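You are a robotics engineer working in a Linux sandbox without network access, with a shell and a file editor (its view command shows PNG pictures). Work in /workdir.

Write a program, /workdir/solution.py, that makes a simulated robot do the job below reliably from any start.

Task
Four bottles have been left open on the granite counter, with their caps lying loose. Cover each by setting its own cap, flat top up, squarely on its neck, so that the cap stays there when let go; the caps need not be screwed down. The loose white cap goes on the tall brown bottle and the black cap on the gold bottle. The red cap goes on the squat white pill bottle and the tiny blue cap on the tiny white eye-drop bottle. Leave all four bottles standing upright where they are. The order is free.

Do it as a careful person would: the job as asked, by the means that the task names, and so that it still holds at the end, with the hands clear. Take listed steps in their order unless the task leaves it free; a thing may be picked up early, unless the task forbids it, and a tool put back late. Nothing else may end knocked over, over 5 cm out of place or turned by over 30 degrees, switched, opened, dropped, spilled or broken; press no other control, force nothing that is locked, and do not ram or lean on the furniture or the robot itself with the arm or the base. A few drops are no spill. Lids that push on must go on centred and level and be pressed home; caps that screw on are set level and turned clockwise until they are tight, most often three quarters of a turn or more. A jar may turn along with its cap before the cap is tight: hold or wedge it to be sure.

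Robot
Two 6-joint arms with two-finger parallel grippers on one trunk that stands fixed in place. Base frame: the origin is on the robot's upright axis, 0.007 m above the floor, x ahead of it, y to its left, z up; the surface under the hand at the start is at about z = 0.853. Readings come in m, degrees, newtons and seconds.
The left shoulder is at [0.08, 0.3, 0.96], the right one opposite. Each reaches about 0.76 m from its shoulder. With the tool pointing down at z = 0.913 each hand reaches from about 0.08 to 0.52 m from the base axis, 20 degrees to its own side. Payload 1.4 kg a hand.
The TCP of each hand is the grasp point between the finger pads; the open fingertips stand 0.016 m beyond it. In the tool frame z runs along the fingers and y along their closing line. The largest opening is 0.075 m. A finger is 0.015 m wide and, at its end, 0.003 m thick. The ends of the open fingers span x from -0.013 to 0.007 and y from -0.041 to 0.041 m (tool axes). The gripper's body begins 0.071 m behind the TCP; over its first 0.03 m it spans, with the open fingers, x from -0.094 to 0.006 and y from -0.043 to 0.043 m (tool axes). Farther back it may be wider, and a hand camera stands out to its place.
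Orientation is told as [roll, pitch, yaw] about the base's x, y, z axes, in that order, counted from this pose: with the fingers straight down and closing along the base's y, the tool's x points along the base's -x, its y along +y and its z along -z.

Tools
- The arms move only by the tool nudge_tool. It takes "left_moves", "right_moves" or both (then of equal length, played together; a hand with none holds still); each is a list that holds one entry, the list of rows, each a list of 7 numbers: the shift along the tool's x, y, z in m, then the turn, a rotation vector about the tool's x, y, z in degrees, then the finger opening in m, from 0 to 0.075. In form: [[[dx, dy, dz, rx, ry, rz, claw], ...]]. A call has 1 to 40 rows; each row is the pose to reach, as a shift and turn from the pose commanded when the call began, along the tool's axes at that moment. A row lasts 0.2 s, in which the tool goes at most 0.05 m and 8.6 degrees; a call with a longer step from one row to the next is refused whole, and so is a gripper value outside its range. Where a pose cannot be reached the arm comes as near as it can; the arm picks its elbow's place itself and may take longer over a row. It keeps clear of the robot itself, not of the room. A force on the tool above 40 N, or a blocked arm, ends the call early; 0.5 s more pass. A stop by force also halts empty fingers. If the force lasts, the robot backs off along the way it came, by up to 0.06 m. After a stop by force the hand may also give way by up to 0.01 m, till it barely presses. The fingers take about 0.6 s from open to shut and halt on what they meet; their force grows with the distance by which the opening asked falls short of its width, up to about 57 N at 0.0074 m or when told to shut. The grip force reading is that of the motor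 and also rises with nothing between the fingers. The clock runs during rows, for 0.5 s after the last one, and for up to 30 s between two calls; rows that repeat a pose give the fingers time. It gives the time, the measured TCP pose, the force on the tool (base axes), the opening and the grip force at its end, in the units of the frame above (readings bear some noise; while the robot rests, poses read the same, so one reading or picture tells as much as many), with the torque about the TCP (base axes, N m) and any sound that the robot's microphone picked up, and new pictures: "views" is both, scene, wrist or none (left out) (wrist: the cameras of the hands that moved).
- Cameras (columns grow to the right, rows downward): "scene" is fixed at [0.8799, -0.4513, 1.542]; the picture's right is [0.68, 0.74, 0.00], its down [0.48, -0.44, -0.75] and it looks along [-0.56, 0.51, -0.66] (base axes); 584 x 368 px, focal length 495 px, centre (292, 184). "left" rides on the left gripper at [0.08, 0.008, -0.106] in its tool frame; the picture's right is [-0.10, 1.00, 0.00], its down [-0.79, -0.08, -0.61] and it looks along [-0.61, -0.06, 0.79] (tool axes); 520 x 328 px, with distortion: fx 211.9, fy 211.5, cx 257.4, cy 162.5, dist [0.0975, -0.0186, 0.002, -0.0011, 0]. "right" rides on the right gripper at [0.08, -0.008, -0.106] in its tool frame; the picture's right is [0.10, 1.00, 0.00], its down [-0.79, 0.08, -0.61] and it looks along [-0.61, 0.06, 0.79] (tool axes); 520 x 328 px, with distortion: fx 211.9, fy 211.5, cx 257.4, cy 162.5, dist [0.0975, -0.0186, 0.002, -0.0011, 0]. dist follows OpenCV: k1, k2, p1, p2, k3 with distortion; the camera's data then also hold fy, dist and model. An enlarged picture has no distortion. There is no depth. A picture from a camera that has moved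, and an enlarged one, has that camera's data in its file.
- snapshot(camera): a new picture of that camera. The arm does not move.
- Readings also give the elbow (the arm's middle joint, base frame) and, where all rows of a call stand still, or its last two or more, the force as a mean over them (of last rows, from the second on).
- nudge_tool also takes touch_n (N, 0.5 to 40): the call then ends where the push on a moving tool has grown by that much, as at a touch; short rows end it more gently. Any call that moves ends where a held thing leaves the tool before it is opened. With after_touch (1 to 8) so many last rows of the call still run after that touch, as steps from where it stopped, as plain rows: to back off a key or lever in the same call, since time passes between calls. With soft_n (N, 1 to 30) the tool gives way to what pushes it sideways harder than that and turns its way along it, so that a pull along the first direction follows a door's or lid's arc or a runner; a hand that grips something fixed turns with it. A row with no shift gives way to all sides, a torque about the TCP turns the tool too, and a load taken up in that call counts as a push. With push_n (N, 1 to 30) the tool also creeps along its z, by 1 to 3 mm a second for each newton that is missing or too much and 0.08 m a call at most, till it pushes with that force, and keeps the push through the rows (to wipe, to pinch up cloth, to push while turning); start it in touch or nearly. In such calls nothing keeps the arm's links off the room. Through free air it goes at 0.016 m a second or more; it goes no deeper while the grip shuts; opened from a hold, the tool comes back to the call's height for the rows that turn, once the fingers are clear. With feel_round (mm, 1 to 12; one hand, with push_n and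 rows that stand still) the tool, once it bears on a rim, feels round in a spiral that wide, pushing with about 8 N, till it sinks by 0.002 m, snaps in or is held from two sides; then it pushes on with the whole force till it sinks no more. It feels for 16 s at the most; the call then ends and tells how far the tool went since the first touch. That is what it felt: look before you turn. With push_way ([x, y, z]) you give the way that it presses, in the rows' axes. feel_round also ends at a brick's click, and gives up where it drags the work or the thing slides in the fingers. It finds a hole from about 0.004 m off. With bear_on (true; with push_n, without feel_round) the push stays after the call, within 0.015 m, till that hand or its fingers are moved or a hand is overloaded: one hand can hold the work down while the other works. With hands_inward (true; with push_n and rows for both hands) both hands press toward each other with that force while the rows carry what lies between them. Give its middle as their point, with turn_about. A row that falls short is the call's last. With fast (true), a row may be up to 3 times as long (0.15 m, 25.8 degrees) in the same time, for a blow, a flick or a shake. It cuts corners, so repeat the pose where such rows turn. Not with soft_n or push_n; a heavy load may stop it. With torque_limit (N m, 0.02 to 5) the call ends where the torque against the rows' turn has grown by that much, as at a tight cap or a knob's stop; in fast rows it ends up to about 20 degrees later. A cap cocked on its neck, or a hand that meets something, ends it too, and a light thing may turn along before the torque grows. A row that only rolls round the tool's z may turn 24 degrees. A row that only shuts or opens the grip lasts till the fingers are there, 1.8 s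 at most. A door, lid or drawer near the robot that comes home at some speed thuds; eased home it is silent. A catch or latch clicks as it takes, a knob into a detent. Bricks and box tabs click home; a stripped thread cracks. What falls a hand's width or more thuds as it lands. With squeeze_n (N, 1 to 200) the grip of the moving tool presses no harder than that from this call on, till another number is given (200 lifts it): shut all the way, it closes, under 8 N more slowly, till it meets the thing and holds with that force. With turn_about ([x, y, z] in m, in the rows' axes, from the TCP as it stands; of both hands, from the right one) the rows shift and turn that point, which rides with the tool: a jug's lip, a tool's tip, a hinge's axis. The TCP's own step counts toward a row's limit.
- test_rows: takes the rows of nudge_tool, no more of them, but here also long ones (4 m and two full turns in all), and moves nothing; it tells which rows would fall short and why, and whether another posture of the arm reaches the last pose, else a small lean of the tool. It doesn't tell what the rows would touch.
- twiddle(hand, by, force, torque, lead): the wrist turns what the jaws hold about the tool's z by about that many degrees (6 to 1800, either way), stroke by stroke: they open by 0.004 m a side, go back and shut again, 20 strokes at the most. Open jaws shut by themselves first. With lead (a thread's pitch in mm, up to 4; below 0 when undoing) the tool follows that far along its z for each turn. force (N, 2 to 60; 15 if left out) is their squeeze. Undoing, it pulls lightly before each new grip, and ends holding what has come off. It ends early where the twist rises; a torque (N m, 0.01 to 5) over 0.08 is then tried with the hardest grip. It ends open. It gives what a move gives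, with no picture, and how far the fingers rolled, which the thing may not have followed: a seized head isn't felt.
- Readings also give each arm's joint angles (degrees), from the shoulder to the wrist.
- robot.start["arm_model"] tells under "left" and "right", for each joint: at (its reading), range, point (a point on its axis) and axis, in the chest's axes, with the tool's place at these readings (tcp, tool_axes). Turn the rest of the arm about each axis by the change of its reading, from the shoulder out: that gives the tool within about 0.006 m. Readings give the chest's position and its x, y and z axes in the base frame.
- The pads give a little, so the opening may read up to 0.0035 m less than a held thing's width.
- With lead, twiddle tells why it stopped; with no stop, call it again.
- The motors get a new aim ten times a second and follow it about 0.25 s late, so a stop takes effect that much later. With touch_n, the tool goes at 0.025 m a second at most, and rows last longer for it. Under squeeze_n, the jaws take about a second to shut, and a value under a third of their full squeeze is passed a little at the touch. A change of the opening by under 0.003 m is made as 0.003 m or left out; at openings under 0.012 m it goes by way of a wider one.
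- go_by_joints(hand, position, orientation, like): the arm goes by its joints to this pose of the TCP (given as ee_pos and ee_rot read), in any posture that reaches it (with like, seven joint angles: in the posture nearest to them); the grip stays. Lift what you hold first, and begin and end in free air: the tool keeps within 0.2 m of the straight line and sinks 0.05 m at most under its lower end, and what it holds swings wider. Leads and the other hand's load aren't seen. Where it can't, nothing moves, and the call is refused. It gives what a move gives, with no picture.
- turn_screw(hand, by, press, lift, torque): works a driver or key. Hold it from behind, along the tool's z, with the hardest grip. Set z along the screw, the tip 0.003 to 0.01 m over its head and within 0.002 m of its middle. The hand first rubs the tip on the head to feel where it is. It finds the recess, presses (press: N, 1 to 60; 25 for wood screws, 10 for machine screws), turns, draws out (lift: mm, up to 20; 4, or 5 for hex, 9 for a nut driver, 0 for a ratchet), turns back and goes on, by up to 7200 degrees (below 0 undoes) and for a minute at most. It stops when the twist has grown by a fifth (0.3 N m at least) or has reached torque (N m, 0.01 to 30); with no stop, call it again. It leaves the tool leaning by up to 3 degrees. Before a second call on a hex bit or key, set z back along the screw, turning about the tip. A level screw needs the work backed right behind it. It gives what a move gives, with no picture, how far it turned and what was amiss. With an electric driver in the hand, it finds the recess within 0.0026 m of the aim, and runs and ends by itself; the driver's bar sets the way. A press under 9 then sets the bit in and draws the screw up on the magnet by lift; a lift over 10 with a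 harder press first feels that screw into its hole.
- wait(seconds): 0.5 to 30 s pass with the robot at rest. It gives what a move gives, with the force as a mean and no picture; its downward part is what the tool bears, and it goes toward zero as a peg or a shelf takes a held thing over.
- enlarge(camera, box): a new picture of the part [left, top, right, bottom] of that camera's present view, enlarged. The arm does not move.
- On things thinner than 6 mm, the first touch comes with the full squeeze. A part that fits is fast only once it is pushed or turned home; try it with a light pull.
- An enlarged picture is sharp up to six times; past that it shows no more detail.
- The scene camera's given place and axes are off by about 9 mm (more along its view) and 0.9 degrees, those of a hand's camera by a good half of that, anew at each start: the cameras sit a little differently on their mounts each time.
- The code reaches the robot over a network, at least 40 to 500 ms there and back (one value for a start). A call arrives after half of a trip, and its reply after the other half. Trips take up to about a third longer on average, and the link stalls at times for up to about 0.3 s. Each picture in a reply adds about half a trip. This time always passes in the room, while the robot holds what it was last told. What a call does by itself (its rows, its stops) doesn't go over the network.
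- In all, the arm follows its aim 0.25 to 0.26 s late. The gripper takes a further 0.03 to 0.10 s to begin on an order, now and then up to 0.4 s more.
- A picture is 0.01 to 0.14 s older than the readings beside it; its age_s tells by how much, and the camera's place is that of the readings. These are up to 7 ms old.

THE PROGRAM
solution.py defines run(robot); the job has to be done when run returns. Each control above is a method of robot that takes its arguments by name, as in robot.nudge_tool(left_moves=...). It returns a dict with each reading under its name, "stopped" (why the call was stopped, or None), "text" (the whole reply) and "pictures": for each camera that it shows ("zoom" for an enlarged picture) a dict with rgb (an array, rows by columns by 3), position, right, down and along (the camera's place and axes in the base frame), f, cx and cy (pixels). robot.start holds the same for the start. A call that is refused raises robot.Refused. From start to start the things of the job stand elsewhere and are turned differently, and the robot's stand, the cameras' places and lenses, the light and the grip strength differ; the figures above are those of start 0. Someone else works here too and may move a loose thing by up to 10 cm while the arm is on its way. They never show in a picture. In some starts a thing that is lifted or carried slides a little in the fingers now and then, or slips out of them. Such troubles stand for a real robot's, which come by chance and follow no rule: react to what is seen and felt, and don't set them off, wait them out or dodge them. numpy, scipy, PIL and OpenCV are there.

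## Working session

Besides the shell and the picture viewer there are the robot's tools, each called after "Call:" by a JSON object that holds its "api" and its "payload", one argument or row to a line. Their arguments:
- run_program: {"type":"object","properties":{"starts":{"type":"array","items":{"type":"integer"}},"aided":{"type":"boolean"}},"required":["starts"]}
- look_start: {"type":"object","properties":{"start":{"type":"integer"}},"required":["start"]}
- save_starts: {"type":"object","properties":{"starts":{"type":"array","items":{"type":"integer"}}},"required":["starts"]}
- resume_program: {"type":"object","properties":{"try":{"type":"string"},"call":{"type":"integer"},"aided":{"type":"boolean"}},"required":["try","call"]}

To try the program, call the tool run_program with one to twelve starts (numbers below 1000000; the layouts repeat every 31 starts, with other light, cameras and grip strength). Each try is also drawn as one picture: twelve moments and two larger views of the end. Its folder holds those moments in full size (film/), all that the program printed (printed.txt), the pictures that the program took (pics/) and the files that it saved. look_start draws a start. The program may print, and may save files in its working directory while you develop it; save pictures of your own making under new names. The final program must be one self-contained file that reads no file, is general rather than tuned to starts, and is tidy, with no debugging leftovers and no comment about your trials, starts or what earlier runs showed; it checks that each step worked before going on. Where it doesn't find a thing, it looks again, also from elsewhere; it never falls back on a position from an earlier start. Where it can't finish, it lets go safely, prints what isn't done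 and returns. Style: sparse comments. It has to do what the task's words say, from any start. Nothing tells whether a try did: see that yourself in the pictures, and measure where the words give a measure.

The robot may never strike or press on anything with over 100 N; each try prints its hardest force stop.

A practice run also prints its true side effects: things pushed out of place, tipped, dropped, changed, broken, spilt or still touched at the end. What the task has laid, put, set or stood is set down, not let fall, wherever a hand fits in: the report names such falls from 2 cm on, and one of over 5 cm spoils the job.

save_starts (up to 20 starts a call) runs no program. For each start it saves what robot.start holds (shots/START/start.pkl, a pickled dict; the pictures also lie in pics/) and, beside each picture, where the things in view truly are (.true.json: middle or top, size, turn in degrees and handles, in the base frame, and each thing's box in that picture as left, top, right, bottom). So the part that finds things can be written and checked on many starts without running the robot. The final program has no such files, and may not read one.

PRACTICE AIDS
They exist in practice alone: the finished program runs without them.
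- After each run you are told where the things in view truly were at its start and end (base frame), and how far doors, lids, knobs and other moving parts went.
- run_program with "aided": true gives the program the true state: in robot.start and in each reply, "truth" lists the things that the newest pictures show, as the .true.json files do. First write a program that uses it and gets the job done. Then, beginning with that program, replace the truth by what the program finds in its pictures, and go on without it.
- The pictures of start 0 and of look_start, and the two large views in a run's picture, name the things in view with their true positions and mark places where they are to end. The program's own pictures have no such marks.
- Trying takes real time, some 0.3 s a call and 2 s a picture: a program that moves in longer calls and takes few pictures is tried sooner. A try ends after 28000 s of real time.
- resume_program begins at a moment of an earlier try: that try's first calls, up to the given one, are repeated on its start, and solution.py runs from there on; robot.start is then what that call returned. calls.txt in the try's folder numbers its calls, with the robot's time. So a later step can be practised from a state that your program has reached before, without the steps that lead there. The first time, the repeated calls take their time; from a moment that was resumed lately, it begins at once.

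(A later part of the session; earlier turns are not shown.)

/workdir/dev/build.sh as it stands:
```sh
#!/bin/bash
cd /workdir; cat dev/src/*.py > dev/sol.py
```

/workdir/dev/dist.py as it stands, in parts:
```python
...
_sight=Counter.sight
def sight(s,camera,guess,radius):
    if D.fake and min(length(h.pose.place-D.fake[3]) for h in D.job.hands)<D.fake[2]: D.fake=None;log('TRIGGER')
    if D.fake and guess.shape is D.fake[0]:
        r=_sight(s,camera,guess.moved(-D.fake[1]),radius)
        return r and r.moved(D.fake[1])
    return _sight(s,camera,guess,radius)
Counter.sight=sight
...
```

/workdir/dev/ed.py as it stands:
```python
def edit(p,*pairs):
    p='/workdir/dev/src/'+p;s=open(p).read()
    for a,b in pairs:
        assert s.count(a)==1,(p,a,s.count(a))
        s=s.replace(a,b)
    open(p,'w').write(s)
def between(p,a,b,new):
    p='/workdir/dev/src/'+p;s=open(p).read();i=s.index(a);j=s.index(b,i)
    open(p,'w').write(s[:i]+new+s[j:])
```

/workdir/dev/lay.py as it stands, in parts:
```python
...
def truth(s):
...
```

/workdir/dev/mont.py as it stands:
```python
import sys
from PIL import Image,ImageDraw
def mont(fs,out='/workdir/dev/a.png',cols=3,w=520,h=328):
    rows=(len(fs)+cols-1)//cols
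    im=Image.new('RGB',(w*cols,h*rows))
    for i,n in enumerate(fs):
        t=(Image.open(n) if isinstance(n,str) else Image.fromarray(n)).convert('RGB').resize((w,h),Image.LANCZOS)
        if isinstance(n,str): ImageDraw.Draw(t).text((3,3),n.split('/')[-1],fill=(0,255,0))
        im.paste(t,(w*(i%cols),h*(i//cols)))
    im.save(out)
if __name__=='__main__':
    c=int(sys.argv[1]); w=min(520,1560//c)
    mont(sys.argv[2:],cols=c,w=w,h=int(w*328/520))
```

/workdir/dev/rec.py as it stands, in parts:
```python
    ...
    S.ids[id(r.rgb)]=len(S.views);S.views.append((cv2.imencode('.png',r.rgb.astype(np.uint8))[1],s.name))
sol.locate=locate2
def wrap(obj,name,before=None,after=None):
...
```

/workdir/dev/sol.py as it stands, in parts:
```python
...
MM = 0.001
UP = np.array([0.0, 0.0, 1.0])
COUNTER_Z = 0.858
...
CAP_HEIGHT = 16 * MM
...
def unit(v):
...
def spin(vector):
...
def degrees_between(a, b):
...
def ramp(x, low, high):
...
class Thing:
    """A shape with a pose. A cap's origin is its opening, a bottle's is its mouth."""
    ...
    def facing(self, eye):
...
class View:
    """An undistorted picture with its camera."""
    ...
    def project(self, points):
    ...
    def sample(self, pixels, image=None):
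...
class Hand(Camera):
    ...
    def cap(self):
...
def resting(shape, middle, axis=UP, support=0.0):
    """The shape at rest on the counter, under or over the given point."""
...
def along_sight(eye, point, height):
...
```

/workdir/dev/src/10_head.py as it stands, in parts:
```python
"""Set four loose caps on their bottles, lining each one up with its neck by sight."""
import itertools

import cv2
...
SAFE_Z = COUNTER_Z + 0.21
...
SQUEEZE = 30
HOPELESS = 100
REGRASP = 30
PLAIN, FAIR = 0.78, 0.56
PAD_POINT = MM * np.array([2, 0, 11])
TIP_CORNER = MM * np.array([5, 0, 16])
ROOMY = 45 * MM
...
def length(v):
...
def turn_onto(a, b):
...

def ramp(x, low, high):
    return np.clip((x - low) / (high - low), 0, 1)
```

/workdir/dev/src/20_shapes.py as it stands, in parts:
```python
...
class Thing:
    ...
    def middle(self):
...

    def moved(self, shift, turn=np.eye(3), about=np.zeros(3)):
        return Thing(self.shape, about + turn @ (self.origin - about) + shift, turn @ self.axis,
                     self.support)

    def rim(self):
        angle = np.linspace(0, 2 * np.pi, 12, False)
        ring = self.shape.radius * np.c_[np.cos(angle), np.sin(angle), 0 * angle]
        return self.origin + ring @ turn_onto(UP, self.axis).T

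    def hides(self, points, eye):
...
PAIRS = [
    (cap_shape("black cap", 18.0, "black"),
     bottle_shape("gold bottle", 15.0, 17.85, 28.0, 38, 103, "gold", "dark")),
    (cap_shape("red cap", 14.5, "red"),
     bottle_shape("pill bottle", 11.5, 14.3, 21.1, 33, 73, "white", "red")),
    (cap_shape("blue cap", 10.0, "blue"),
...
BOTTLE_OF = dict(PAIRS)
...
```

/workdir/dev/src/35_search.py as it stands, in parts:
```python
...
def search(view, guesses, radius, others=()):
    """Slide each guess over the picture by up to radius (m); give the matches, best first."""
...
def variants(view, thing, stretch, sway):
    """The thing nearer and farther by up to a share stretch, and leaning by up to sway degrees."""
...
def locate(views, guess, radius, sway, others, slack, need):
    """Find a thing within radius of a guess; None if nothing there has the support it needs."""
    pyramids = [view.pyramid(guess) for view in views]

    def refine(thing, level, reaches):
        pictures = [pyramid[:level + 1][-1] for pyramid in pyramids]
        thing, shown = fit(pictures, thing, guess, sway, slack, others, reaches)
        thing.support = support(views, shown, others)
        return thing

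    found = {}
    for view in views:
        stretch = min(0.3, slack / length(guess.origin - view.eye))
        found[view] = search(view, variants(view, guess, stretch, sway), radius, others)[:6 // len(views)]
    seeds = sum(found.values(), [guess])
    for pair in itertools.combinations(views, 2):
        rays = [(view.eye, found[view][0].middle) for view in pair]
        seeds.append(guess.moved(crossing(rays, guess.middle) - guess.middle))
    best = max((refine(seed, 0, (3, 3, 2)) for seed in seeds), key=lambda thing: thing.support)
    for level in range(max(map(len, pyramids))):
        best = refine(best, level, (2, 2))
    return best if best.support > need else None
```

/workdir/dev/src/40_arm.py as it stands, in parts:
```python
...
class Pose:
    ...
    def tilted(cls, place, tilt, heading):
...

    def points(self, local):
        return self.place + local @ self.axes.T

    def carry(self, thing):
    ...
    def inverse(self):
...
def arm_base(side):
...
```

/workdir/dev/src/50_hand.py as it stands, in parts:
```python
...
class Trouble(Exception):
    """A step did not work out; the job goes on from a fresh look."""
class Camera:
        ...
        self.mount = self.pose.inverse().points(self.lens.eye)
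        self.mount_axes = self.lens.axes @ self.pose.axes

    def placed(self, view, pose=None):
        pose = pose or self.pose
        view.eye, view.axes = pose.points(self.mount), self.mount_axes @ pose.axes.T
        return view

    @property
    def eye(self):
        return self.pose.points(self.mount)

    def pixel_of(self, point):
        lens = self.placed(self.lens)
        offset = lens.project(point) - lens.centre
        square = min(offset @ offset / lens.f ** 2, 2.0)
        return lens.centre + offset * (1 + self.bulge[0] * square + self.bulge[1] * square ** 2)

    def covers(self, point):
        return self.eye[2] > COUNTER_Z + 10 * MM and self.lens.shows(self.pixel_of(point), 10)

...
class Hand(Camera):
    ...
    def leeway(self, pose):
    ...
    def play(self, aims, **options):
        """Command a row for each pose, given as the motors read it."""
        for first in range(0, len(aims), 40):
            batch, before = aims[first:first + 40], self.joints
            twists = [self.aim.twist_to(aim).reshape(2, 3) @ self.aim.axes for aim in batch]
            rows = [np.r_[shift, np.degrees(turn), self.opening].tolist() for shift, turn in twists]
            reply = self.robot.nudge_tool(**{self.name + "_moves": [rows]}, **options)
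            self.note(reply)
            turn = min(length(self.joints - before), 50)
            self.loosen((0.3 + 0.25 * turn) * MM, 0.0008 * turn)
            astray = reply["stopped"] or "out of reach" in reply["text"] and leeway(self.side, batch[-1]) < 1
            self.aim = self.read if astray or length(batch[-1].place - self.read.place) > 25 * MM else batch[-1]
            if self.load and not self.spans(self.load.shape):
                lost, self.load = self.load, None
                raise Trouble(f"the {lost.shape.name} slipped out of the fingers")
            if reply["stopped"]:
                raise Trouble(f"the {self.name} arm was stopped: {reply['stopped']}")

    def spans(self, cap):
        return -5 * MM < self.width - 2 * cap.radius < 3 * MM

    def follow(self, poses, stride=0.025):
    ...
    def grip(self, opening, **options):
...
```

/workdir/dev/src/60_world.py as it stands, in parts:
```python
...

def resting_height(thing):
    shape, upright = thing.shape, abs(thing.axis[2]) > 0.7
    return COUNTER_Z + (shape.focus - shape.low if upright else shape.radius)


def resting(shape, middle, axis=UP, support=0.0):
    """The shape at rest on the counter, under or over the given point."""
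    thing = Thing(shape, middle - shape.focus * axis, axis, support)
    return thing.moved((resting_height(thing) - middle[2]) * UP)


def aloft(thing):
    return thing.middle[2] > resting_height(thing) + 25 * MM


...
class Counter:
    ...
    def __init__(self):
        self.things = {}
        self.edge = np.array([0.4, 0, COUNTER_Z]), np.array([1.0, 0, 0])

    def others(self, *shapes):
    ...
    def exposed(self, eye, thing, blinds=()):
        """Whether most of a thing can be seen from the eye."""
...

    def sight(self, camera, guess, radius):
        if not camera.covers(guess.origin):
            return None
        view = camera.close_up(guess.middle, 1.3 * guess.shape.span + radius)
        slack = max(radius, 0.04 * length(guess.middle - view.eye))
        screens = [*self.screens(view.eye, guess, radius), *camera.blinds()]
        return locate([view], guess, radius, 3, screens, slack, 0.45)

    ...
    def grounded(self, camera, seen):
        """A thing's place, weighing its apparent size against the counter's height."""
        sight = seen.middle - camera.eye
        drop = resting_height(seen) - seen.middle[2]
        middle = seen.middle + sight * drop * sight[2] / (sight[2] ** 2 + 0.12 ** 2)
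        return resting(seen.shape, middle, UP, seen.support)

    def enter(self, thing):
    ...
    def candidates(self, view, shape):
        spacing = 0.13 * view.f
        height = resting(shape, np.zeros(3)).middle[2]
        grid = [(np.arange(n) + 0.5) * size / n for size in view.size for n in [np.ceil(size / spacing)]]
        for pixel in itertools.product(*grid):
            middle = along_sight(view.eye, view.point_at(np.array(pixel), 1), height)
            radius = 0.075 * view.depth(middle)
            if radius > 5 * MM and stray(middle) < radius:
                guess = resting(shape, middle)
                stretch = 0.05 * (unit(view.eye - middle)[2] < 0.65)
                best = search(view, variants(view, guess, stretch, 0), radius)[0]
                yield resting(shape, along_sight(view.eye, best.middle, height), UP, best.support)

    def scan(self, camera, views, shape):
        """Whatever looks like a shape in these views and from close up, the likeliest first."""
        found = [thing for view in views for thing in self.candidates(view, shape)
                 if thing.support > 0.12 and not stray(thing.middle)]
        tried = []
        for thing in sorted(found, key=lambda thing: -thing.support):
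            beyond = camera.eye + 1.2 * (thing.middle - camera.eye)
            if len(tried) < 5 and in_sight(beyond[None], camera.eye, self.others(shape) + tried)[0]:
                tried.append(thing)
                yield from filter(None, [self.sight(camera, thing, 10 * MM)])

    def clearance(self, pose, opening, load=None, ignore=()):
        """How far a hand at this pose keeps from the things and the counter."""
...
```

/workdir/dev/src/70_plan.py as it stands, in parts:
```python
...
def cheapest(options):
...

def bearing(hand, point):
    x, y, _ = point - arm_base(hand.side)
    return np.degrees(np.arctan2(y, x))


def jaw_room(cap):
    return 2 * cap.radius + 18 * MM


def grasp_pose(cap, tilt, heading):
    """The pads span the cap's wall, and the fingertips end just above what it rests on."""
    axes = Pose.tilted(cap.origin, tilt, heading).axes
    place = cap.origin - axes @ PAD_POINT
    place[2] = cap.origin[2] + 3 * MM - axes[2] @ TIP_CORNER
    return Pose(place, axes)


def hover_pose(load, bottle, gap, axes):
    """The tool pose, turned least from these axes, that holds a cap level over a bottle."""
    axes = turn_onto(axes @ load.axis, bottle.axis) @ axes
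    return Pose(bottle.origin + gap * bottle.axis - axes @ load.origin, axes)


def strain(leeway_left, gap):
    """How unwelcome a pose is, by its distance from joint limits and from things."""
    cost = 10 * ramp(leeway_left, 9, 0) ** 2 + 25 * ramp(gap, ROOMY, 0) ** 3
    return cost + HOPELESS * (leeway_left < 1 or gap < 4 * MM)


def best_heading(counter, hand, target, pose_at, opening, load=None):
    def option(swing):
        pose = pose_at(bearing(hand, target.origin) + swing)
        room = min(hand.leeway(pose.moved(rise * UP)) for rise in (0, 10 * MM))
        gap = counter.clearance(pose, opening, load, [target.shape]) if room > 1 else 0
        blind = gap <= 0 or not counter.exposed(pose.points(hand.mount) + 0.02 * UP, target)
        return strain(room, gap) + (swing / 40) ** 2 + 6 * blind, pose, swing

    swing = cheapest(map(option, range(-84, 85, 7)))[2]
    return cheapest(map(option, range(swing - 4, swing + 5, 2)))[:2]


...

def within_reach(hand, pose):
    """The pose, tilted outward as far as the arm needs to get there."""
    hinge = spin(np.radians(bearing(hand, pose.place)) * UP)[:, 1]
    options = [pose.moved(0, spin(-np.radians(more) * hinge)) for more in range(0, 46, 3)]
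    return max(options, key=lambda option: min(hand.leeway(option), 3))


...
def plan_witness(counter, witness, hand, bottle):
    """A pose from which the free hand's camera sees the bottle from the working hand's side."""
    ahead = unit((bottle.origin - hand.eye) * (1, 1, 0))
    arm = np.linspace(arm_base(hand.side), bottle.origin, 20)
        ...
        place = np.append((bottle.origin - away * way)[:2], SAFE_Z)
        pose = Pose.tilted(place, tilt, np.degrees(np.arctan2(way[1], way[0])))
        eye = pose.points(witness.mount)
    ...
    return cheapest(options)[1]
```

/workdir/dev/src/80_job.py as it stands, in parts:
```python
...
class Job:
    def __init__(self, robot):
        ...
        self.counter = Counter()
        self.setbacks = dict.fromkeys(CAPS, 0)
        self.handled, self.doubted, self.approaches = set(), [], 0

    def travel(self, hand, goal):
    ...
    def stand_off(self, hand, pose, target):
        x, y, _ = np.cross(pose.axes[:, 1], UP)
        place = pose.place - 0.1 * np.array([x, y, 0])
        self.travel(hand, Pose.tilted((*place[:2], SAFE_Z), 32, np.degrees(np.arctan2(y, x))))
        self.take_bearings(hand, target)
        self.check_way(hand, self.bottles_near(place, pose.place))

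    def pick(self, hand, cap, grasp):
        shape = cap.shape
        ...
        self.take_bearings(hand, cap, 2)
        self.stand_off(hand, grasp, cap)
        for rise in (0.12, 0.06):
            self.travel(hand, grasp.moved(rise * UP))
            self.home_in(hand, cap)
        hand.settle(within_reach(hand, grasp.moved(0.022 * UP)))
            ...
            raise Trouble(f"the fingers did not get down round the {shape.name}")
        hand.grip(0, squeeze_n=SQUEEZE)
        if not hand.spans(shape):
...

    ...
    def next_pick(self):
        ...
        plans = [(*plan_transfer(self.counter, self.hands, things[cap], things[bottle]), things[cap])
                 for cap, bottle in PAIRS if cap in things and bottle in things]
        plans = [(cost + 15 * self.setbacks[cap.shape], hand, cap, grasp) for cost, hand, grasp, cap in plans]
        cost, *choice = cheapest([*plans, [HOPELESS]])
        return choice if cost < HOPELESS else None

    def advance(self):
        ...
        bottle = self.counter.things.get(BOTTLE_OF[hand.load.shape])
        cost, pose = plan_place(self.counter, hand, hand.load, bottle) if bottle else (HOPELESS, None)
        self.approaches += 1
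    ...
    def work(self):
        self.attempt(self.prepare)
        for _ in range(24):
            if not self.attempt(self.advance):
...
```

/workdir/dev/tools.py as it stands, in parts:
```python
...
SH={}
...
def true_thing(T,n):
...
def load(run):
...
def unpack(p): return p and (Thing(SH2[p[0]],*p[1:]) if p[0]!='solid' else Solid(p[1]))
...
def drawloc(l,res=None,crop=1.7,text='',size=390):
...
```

```bash
cd /workdir/dev && python3 - <<'E'
from ed import *
edit('35_search.py',('''    return best if best.support > need else None
''','''    return best if best.support > need else None


def hollowness(view, cap):
    """From 0 to 1: how plainly the end of a cap that faces the camera is darker within its rim."""
    basis, _, rise = cap.facing(view.eye)
    angle = np.linspace(-1.5, 1.5, 19)
    out = np.c_[np.cos(angle), np.sin(angle)] @ basis
    radii = cap.shape.radius - MM * np.array([1.3, 3.5])
    rings = cap.origin + (rise > 0) * CAP_HEIGHT * cap.axis + radii[:, None, None] * out
    rim, within = np.log(view.sample(view.project(rings)).mean(2) + 50)
    return ramp(np.median(rim - within), 0.08, 0.22)


def locate_fallen(view, guess, radius, others, slack, need):
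    """Find a cap that may lie on either end or on its side."""
    def merit(cap):
        top_shown = cap.axis @ unit(view.eye - cap.middle)
        return cap.support + 0.5 * top_shown * (0.5 - hollowness(view, cap)) + 0.03 * cap.axis @ guess.axis

    axes = [UP, -UP, *(spin(angle * UP)[0] for angle in np.linspace(0, 2 * np.pi, 16, False))]
    finds = [locate([view], resting(guess.shape, guess.middle, axis), radius, 3, others, slack, need)
             for axis in axes]
    finds = sorted(filter(None, finds), key=lambda cap: -cap.support)
    return max((cap for cap in finds if abs(cap.axis @ finds[0].axis) > 0.85), key=merit, default=None)
'''))
E
./build.sh; cat > fallen_test.py <<'E'
from tools import *
import collections,time
from multiprocessing import Pool
R=pickle.load(open('flips.pkl','rb'))+pickle.load(open('ups.pkl','rb'))[::3]
def f(r):
    v=View(*r['view']);g=unpack(r['res']);g=Thing(g.shape,along_sight(v.eye,g.middle,COUNTER_Z+.008)-.008*UP);t=time.process_time()
    c=locate_fallen(v,g,.012,[unpack(o) for o in r['others']],.04*r['d']+.01,.3)
    return c and (r['n'],c.origin,c.axis,c.support),time.process_time()-t,c and hollowness(v,c)
cv2.setNumThreads(1)
O=Pool(8).map(f,R);ims=[];G=collections.defaultdict(list)
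for r,(c,t,h) in zip(R,O):
    k=round(r['tilt']/90);got=c and round(degrees_between(c[2],UP)/90)
    G[r['n'],k,got].append(c[3] if c else 0)
    if c and (k==1 and len(G[r['n'],k,got])%2 or got!=k):
        ims.append(drawloc(dict(view=View(*r['view']),res=unpack(c),cam=r['cam'],others=[]),crop=1.8,text='%d>%d %s z%.1f'%(k,got,'top' if c[2]@(r['view'][1]-c[1])>0 else 'opn',c[2][2]),size=190))
for k in G: print(k,len(G[k]),np.percentile(G[k],[0,50,100]))
print(np.mean([o[1] for o in O]));mont(ims,cols=8,w=190,h=190)
E
nproc; python3 fallen_test.py
```

```text
2
('eye drops cap', 1, 1) 14 [0.66 0.87 0.92]
('fish oil cap', 1, 1) 6 [0.34 0.84 0.89]
('fish oil cap', 1, None) 1 [0. 0. 0.]
('eye drops cap', 2, 2) 20 [0.89 0.93 0.96]
('peroxide cap', 2, 2) 17 [0.64 0.77 0.93]
('eye drops cap', 1, None) 2 [0. 0. 0.]
('pain relief cap', 1, 1) 8 [0.38 0.66 0.77]
('pain relief cap', 1, 0) 1 [0.59 0.59 0.59]
('peroxide cap', 2, 0) 1 [0.68 0.68 0.68]
('peroxide cap', 2, 1) 1 [0.42 0.42 0.42]
('peroxide cap', 2, None) 1 [0. 0. 0.]
('peroxide cap', 0, 0) 25 [0.54 0.71 0.87]
('eye drops cap', 0, 0) 10 [0.88 0.94 0.96]
('pain relief cap', 0, 0) 20 [0.89 0.93 0.96]
('eye drops cap', 0, 1) 1 [0.58 0.58 0.58]
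('fish oil cap', 0, 0) 19 [0.91 0.95 0.97]
1.2531374499795915
```

View /workdir/dev/a.png

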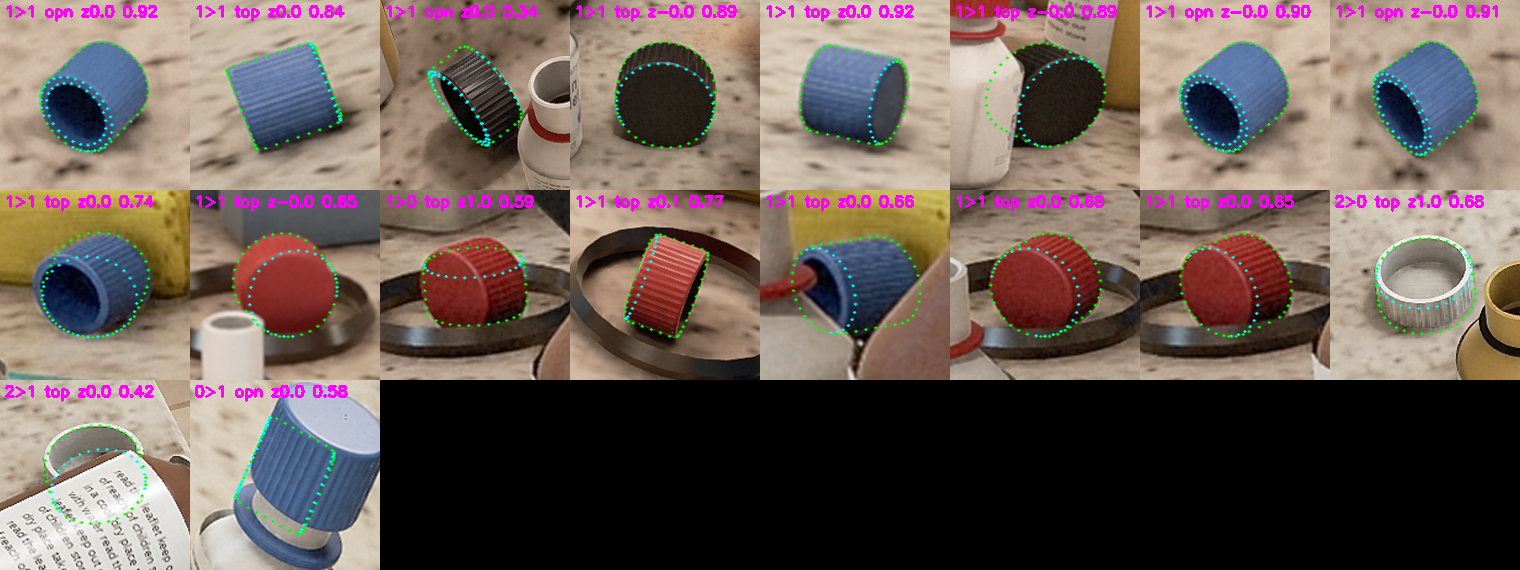

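```bash
cd /workdir/dev && cp -r src keep/src_v2 && python3 - <<'E'
from ed import *
edit('10_head.py',('REGRASP = 30\n','REGRASP = 30\nTILTS = (-28, -22, -16, 2, 10, 18, *range(26, 79, 4))\n'),
('''def ramp(''','''def azimuth(v):
    return np.degrees(np.arctan2(v[1], v[0]))


def wrapped(degrees):
    return (degrees + 180) % 360 - 180


def circle(count):
    angle = np.linspace(0, 2 * np.pi, count, False)
    return np.c_[np.cos(angle), np.sin(angle), 0 * angle]


def ramp('''))
edit('20_shapes.py',('''        angle = np.linspace(0, 2 * np.pi, 12, False)
        ring = self.shape.radius * np.c_[np.cos(angle), np.sin(angle), 0 * angle]
        return self.origin + ring @ turn_onto(UP, self.axis).T
''','''        return self.origin + self.shape.radius * circle(12) @ turn_onto(UP, self.axis).T
'''),('''    def moved(self, shift, turn=np.eye(3), about''','''    @property
    def on_end(self):
        return abs(self.axis[2]) > 0.7

    def moved(self, shift, turn=np.eye(3), about'''))
edit('35_search.py',('''def locate_fallen(view, guess, radius, others, slack, need):''','''def locate_fallen(views, guess, *terms):'''),
('''        top_shown = cap.axis @ unit(view.eye - cap.middle)
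        return cap.support + 0.5 * top_shown * (0.5 - hollowness(view, cap)) + 0.03 * cap.axis @ guess.axis

    axes = [UP, -UP, *(spin(angle * UP)[0] for angle in np.linspace(0, 2 * np.pi, 16, False))]
    finds = [locate([view], resting(guess.shape, guess.middle, axis), radius, 3, others, slack, need)
             for axis in axes]
''','''        ends = sum(cap.axis @ unit(view.eye - cap.middle) * (0.5 - hollowness(view, cap)) for view in views)
        return cap.support + 0.5 * ends + 0.03 * cap.axis @ guess.axis

    finds = [locate(views, resting(guess.shape, guess.middle, axis), *terms) for axis in (UP, -UP, *circle(16))]
'''))
between('60_world.py','def resting_height','def aloft','''def resting_height(thing):
    shape = thing.shape
    return COUNTER_Z + (shape.focus - shape.low if thing.on_end else shape.radius)


def resting(shape, middle, axis=UP, support=0.0):
    """The shape at rest on the counter, on end or on its side, under or over the given point."""
    axis = unit(axis * (UP if abs(axis[2]) > 0.7 else 1 - UP))
    thing = Thing(shape, middle - shape.focus * axis, axis, support)
    return thing.moved((resting_height(thing) - middle[2]) * UP)


''')
edit('60_world.py',('''        self.things = {}
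''','''        self.things, self.handled = {}, set()
'''),
('def sight(self, camera, guess, radius):','def sight(self, camera, guess, radius, finder=locate):'),
('return locate([view], guess, radius, 3, screens, slack, 0.45)','return finder([view], guess, radius, 3, screens, slack, 0.45)'),
('return resting(seen.shape, middle, UP, seen.support)','return resting(seen.shape, middle, seen.axis, seen.support)'),
('''                guess = resting(shape, middle)
                stretch = 0.05 * (unit(view.eye - middle)[2] < 0.65)
                best = search(view, variants(view, guess, stretch, 0), radius)[0]
''','''                stretch = 0.05 * (unit(view.eye - middle)[2] < 0.65)
                guesses = variants(view, resting(shape, middle), stretch, 0)
                if shape in self.handled:
                    guesses += [Thing(shape, middle - shape.focus * axis, axis) for axis in circle(7)]
                best = search(view, guesses, radius)[0]
'''),
('''        tried = []
''','''        tried, finder = [], locate_fallen if shape in self.handled else locate
'''),('self.sight(camera, thing, 10 * MM)]','self.sight(camera, thing, 10 * MM, finder)]'))
between('70_plan.py','def bearing','def within_reach','''def bearing(hand, point):
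    return azimuth(point - arm_base(hand.side))


def jaw_room(cap):
    return 2 * cap.radius + 18 * MM


def grasp_pose(cap, tilt, heading):
    """The pads span the cap's middle, and the fingertips end just above what it rests on."""
    axes = Pose.tilted(cap.origin, tilt, heading).axes
    place = cap.middle - axes @ PAD_POINT
    place[2] = cap.middle[2] - 5 * MM + abs(axes[2]) @ TIP_CORNER
    return Pose(place, axes)


def hover_pose(load, target, gap, axes):
    """The tool pose, turned least from these axes, that holds a cap squarely over a target."""
    axes = turn_onto(axes @ load.axis, target.axis) @ axes
    return Pose(target.origin + gap * target.axis - axes @ load.origin, axes)


def upright_tilt(load):
    return azimuth(-load.axis[[2, 0]])


def ways_down(load):
    """The tool's tilts at which a held cap would lie still, with the quarter turns it then lacks."""
    if abs(load.axis[1]) > 0.7:
        return {26: 1}
    tilts = {wrapped(upright_tilt(load) + 90 * k): abs(k) for k in (0, 1, -1, 2)}
    return {tilt: turns for tilt, turns in tilts.items() if TILTS[0] - 3 < tilt < TILTS[-1] + 6}


def effort(counter, hand, target, pose, load=None):
    """How unwelcome a pose is: near joint limits, near things, swung aside or blind to its target."""
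    room = min(hand.leeway(pose.moved(rise * UP)) for rise in (0, 10 * MM))
    opening = jaw_room((load or target).shape)
    gap = counter.clearance(pose, opening, load, [target.shape]) if room > 1 else 0
    blind = gap <= 0 or not counter.exposed(pose.points(hand.mount) + 0.02 * UP, target)
    swing = wrapped(azimuth(pose.ahead) - bearing(hand, target.origin))
    strain = 10 * ramp(room, 9, 0) ** 2 + 25 * ramp(gap, ROOMY, 0) ** 3
    return strain + (swing / 40) ** 2 + 6 * blind + HOPELESS * (gap < 4 * MM)


def best_heading(counter, hand, target, pose_at, load=None):
    def option(heading):
        pose = pose_at(heading)
        return effort(counter, hand, target, pose, load), pose, heading

    if not target.on_end:
        return cheapest(map(option, azimuth(target.axis) + np.arange(0, 360, 90)))[:2]
    rough = cheapest(map(option, bearing(hand, target.origin) + np.arange(-84, 85, 7)))[2]
    return cheapest(map(option, rough + np.arange(-4, 5, 2)))[:2]


def plan_place(counter, hand, load, bottle):
    tilt = upright_tilt(load)

    def pose_at(heading):
        return hover_pose(load, bottle, 0, Pose.tilted(bottle.origin, tilt, heading).axes)

    if not bottle or min(ways_down(load).values()) > 0:
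        return HOPELESS, None
    cost, pose = best_heading(counter, hand, bottle, pose_at, load)
    return cost + ((tilt - 28) / (14 if tilt > 28 else 3)) ** 2, pose


def plan_transfer(counter, hands, cap, bottle):
    """The easiest way from cap to bottle, with stops on the counter if need be: cost, hand, grasp."""
    options = []
    for hand, tilt in itertools.product(hands, TILTS):
        cost, grasp = best_heading(counter, hand, cap, functools.partial(grasp_pose, cap, tilt))
        if cost < HOPELESS:
            load = grasp.inverse().carry(cap)
            detour = REGRASP * (1 + min(ways_down(load).values()) / 2)
            cost += min(plan_place(counter, hand, load, bottle)[0], detour)
        options.append((cost, hand, grasp))
    return cheapest(options)


def plan_set_down(counter, hands, hand):
    """Where near the counter's edge, and which way up, the held cap is easiest to take on from."""
    (corner, inward), load = counter.edge, hand.load
    bottle, options = counter.things.get(BOTTLE_OF[load.shape]), []

    def option(point, tilt, swing):
        axes = Pose.tilted(point, tilt, bearing(hand, point) + swing).axes
        spot = resting(load.shape, point, axes @ load.axis)
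        pose = hover_pose(load, spot, 0, axes)
        return effort(counter, hand, spot, pose, load), spot, pose

    for aside, depth, tilt in itertools.product(np.arange(-0.36, 0.37, 0.06), (0.05, 0.1), ways_down(load)):
        point = corner + depth * inward + aside * np.cross(UP, inward)
        ways = [option(point, tilt, swing) for swing in range(-90, 91, 15)]
        for cost, spot, pose in [cheapest(ways)] if ways[0][1].on_end else ways:
            onward = plan_transfer(counter, hands, spot, bottle)[0] if bottle and cost < 15 else HOPELESS
            options.append((cost + onward, spot, pose))
    return cheapest(options)[1:]


''')
edit('70_plan.py',('np.degrees(np.arctan2(way[1], way[0]))','azimuth(way)'))
edit('10_head.py',('import itertools\n','import functools\nimport itertools\n'))
edit('40_arm.py',('''    def points(self, local):''','''    @property
    def ahead(self):
        return np.cross(self.axes[:, 1], UP)

    def points(self, local):'''))
edit('50_hand.py',('not self.spans(self.load.shape)','not self.spans(self.load)'),
('''    def spans(self, cap):
        return -5 * MM < self.width - 2 * cap.radius < 3 * MM
''','''    def spans(self, load):
        width = CAP_HEIGHT if abs(load.axis[1]) > 0.7 else 2 * load.shape.radius
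        return -5 * MM < self.width - width < 3 * MM

    def take(self, cap):
        """Shut the fingers on a cap, which centres it and squares it between them."""
        self.grip(0, squeeze_n=SQUEEZE)
        load = self.pose.inverse().carry(cap)
        if not self.spans(load):
            self.grip(jaw_room(cap.shape))
            raise Trouble(f"the fingers did not close on the {cap.shape.name}")
        axis = unit(load.axis * ((0, 1, 0) if abs(load.axis[1]) > 0.7 else (1, 0, 1)))
        self.load = Thing(cap.shape, load.middle * (1, 0, 1) - cap.shape.focus * axis, axis)
'''))
s=open('src/80_job.py').read()
s=s.replace('self.handled, self.doubted, self.approaches = set(), [], 0','self.doubted, self.approaches = [], 0').replace('self.handled','self.counter.handled').replace('self.setbacks','self.picks')
open('src/80_job.py','w').write(s)
between('80_job.py','        hand.grip(0, squeeze_n','        self.counter.handled.add','''        hand.take(cap)
        del self.counter.things[shape]
''')
edit('80_job.py',('''        x, y, _ = np.cross(pose.axes[:, 1], UP)
        place = pose.place - 0.1 * np.array([x, y, 0])
        self.travel(hand, Pose.tilted((*place[:2], SAFE_Z), 32, np.degrees(np.arctan2(y, x))))
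''','''        place = pose.place - 0.1 * pose.ahead
        self.travel(hand, Pose.tilted((*place[:2], SAFE_Z), 32, azimuth(pose.ahead)))
'''),
('''    def pick(self''','''    def check_lie(self, hand, cap):
        seen = self.counter.sight(hand, cap, 15 * MM, locate_fallen)
        if seen and seen.support > FAIR and degrees_between(seen.axis, cap.axis) > 20:
            self.counter.enter(self.counter.grounded(hand, seen))
            raise Trouble(f"the {cap.shape.name} lies another way up than it seemed")

    def pick(self'''),
('''        self.stand_off(hand, grasp, cap)
''','''        self.stand_off(hand, grasp, cap)
        if shape in self.counter.handled and not aloft(cap):
            self.check_lie(hand, cap)
'''),
('''                 for cap, bottle in PAIRS if cap in things and bottle in things]
        plans = [(cost + 15 * self.picks[cap.shape], hand, cap, grasp) for cost, hand, grasp, cap in plans]
        cost, *choice = cheapest([*plans, [HOPELESS]])
        return choice if cost < HOPELESS else None
''','''                 for cap, bottle in PAIRS if cap in things and bottle in things and self.picks[cap] < 9]
        plans = [(cost + 15 * self.picks[cap.shape], hand, cap, grasp)
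                 for cost, hand, grasp, cap in plans if cost < HOPELESS]
        return plans and cheapest(plans)[1:]
'''),
('plan_place(self.counter, hand, hand.load, bottle) if bottle else (HOPELESS, None)','plan_place(self.counter, hand, hand.load, bottle)'),
('for _ in range(24):','for _ in range(32):'))
E
./build.sh; sed -i 's/^sol.locate=locate2/sol.locate=locate2;Counter.sight.__defaults__=(locate2,)/' rec.py
sed -i 's/def sight(s,camera,guess,radius):/def sight(s,camera,guess,radius,*a):/; s/guess.moved(-D.fake\[1\]),radius)/guess.moved(-D.fake[1]),radius,*a)/; s/return _sight(s,camera,guess,radius)/return _sight(s,camera,guess,radius,*a)/' dist.py
cat > flip_plan.py <<'E'
from tools import *
import os,time;os.chdir('/workdir')
from lay import truth
class R: pass
rng=np.random.default_rng(1)
def rp(h,P): return '%s t%.0f s%.0f'%(h.name[0],np.degrees(np.arctan2(-P.axes[2,0],-P.axes[2,2])),wrapped(azimuth(P.ahead)-bearing(h,P.place)))
for s in map(int,sys.argv[1:]):
    r=R();r.start=pickle.load(open(f'shots/{s}/start.pkl','rb'));T=truth(s)
    job=Job(r);C=job.counter
    if len([n for n in SH if n in T])<8: print(s,'partial');continue
    for n in SH: C.things[SH[n]]=resting(SH[n],true_thing(T,n).middle)
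    for h in job.hands: h.shift=np.array([0,0,COUNTER_Z-T['peroxide']['foot_top_z'][0]])
    a=np.radians(T['fish oil cap']['yaw']);inw=np.array([np.cos(a),np.sin(a),0])
    C.edge=(C.things[SH['fish oil cap']].origin-.062*inw,inw)
    c,b=PAIRS[s%4]
    while 1:
        p=C.things[b].origin+rng.uniform(-.09,.09,3)
        if all(length((t.origin-p)[:2])>t.shape.radius+c.radius+.012 for t in C.others(c)): break
    C.enter(resting(c,p,-UP if rng.random()<.5 else circle(36)[rng.integers(36)]));t0=time.time()
    o=[str(C.things[c].middle[:2])+str(C.things[c].axis)]
    for k in range(6):
        cost,h,g=plan_transfer(C,job.hands,C.things[c],C.things[b]);o.append('pick %.0f %s'%(cost,rp(h,g)))
        if cost>=HOPELESS: break
        h.load=g.inverse().carry(C.things.pop(c));cost,p=plan_place(C,h,h.load,C.things[b])
        if cost<=REGRASP: o.append('DONE %.0f'%cost);break
        spot,p=plan_set_down(C,job.hands,h);o.append('down %.0f %s z%.0f'%(effort(C,h,spot,p,h.load),rp(h,p)[2:],spot.axis[2]));C.enter(spot);h.load=None
    print(s,c.name,' | '.join(o),round(time.time()-t0),flush=True)
E
(python3 flip_plan.py 0 1 2 3 4 5 > a.txt 2>&1 & python3 flip_plan.py 6 7 8 9 18 19 > b.txt 2>&1; wait; cat a.txt b.txt)
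```

```text
0 black cap [ 0.67 -0.24][0. 1. 0.] | pick 65 r t38 s-5 | down 0 t26 s15 z0 | pick 14 r t-28 s104 | DONE 7 12
1 red cap [0.69 0.07][-0.77  0.64  0.  ] | pick 131 l t66 s-20 0
2 blue cap [0.55 0.21][ 0.  0. -1.] | pick 65 l t46 s-26 | down 0 t46 s0 z-1 | pick 45 l t62 s-4 | down 8 t-28 s-89 z0 | pick 15 l t-28 s89 | DONE 10 37
3 white cap [ 0.48 -0.13][ 0.  0. -1.] | pick 49 r t78 s9 | down 5 t-12 s90 z0 | pick 14 r t-28 s-89 | DONE 6 17
4 black cap [ 0.65 -0.03][-0.17 -0.98  0.  ] | pick 131 l t66 s20 0
5 red cap [0.57 0.23][ 0.  0. -1.] | pick 60 l t38 s0 | down 0 t38 s0 z-1 | pick 45 l t62 s0 | down 0 t62 s0 z-1 | pick 45 l t62 s0 | down 0 t62 s0 z-1 | pick 45 l t62 s0 | down 0 t62 s0 z-1 | pick 45 l t62 s0 | down 0 t62 s0 z-1 | pick 45 l t62 s0 | down 0 t62 s0 z-1 94
6 blue cap [0.55 0.5 ][0.17 0.98 0.  ] | pick 46 l t38 s-32 | down 0 t26 s15 z0 | pick 13 l t-28 s104 | DONE 6 6
7 white cap [ 0.6  -0.22][-0.34  0.94  0.  ] | pick 59 r t54 s11 | down 0 t26 s15 z0 | pick 13 r t-28 s104 | DONE 6 17
8 black cap [ 0.55 -0.07][ 0.  0. -1.] | pick 64 l t42 s-12 | down 0 t42 s0 z-1 | pick 45 r t62 s0 | down 13 t-28 s89 z0 | pick 12 r t-28 s-89 | DONE 6 32
9 red cap [0.58 0.09][ 0.  0. -1.] | pick 63 l t42 s40 | down 0 t42 s0 z-1 | pick 45 l t62 s0 | down 0 t62 s0 z-1 | pick 45 l t62 s0 | down 0 t62 s0 z-1 | pick 45 l t62 s0 | down 0 t62 s0 z-1 | pick 45 l t62 s0 | down 0 t62 s0 z-1 | pick 45 l t62 s0 | down 0 t62 s0 z-1 92
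18 blue cap [0.7  0.23][ 0.87 -0.5   0.  ] | pick 51 l t46 s-24 | down 3 t46 s-45 z0 | pick 32 r t-22 s-112 | DONE 12 8
19 white cap [ 0.41 -0.12][ 0.  0. -1.] | pick 45 l t78 s0 | down 0 t78 s0 z-1 | pick 45 l t74 s2 | down 0 t74 s0 z-1 | pick 45 l t74 s2 | down 0 t74 s0 z-1 | pick 45 l t74 s2 | down 0 t74 s0 z-1 | pick 45 l t74 s2 | down 0 t74 s0 z-1 | pick 45 l t74 s2 | down 0 t74 s0 z-1 39
```

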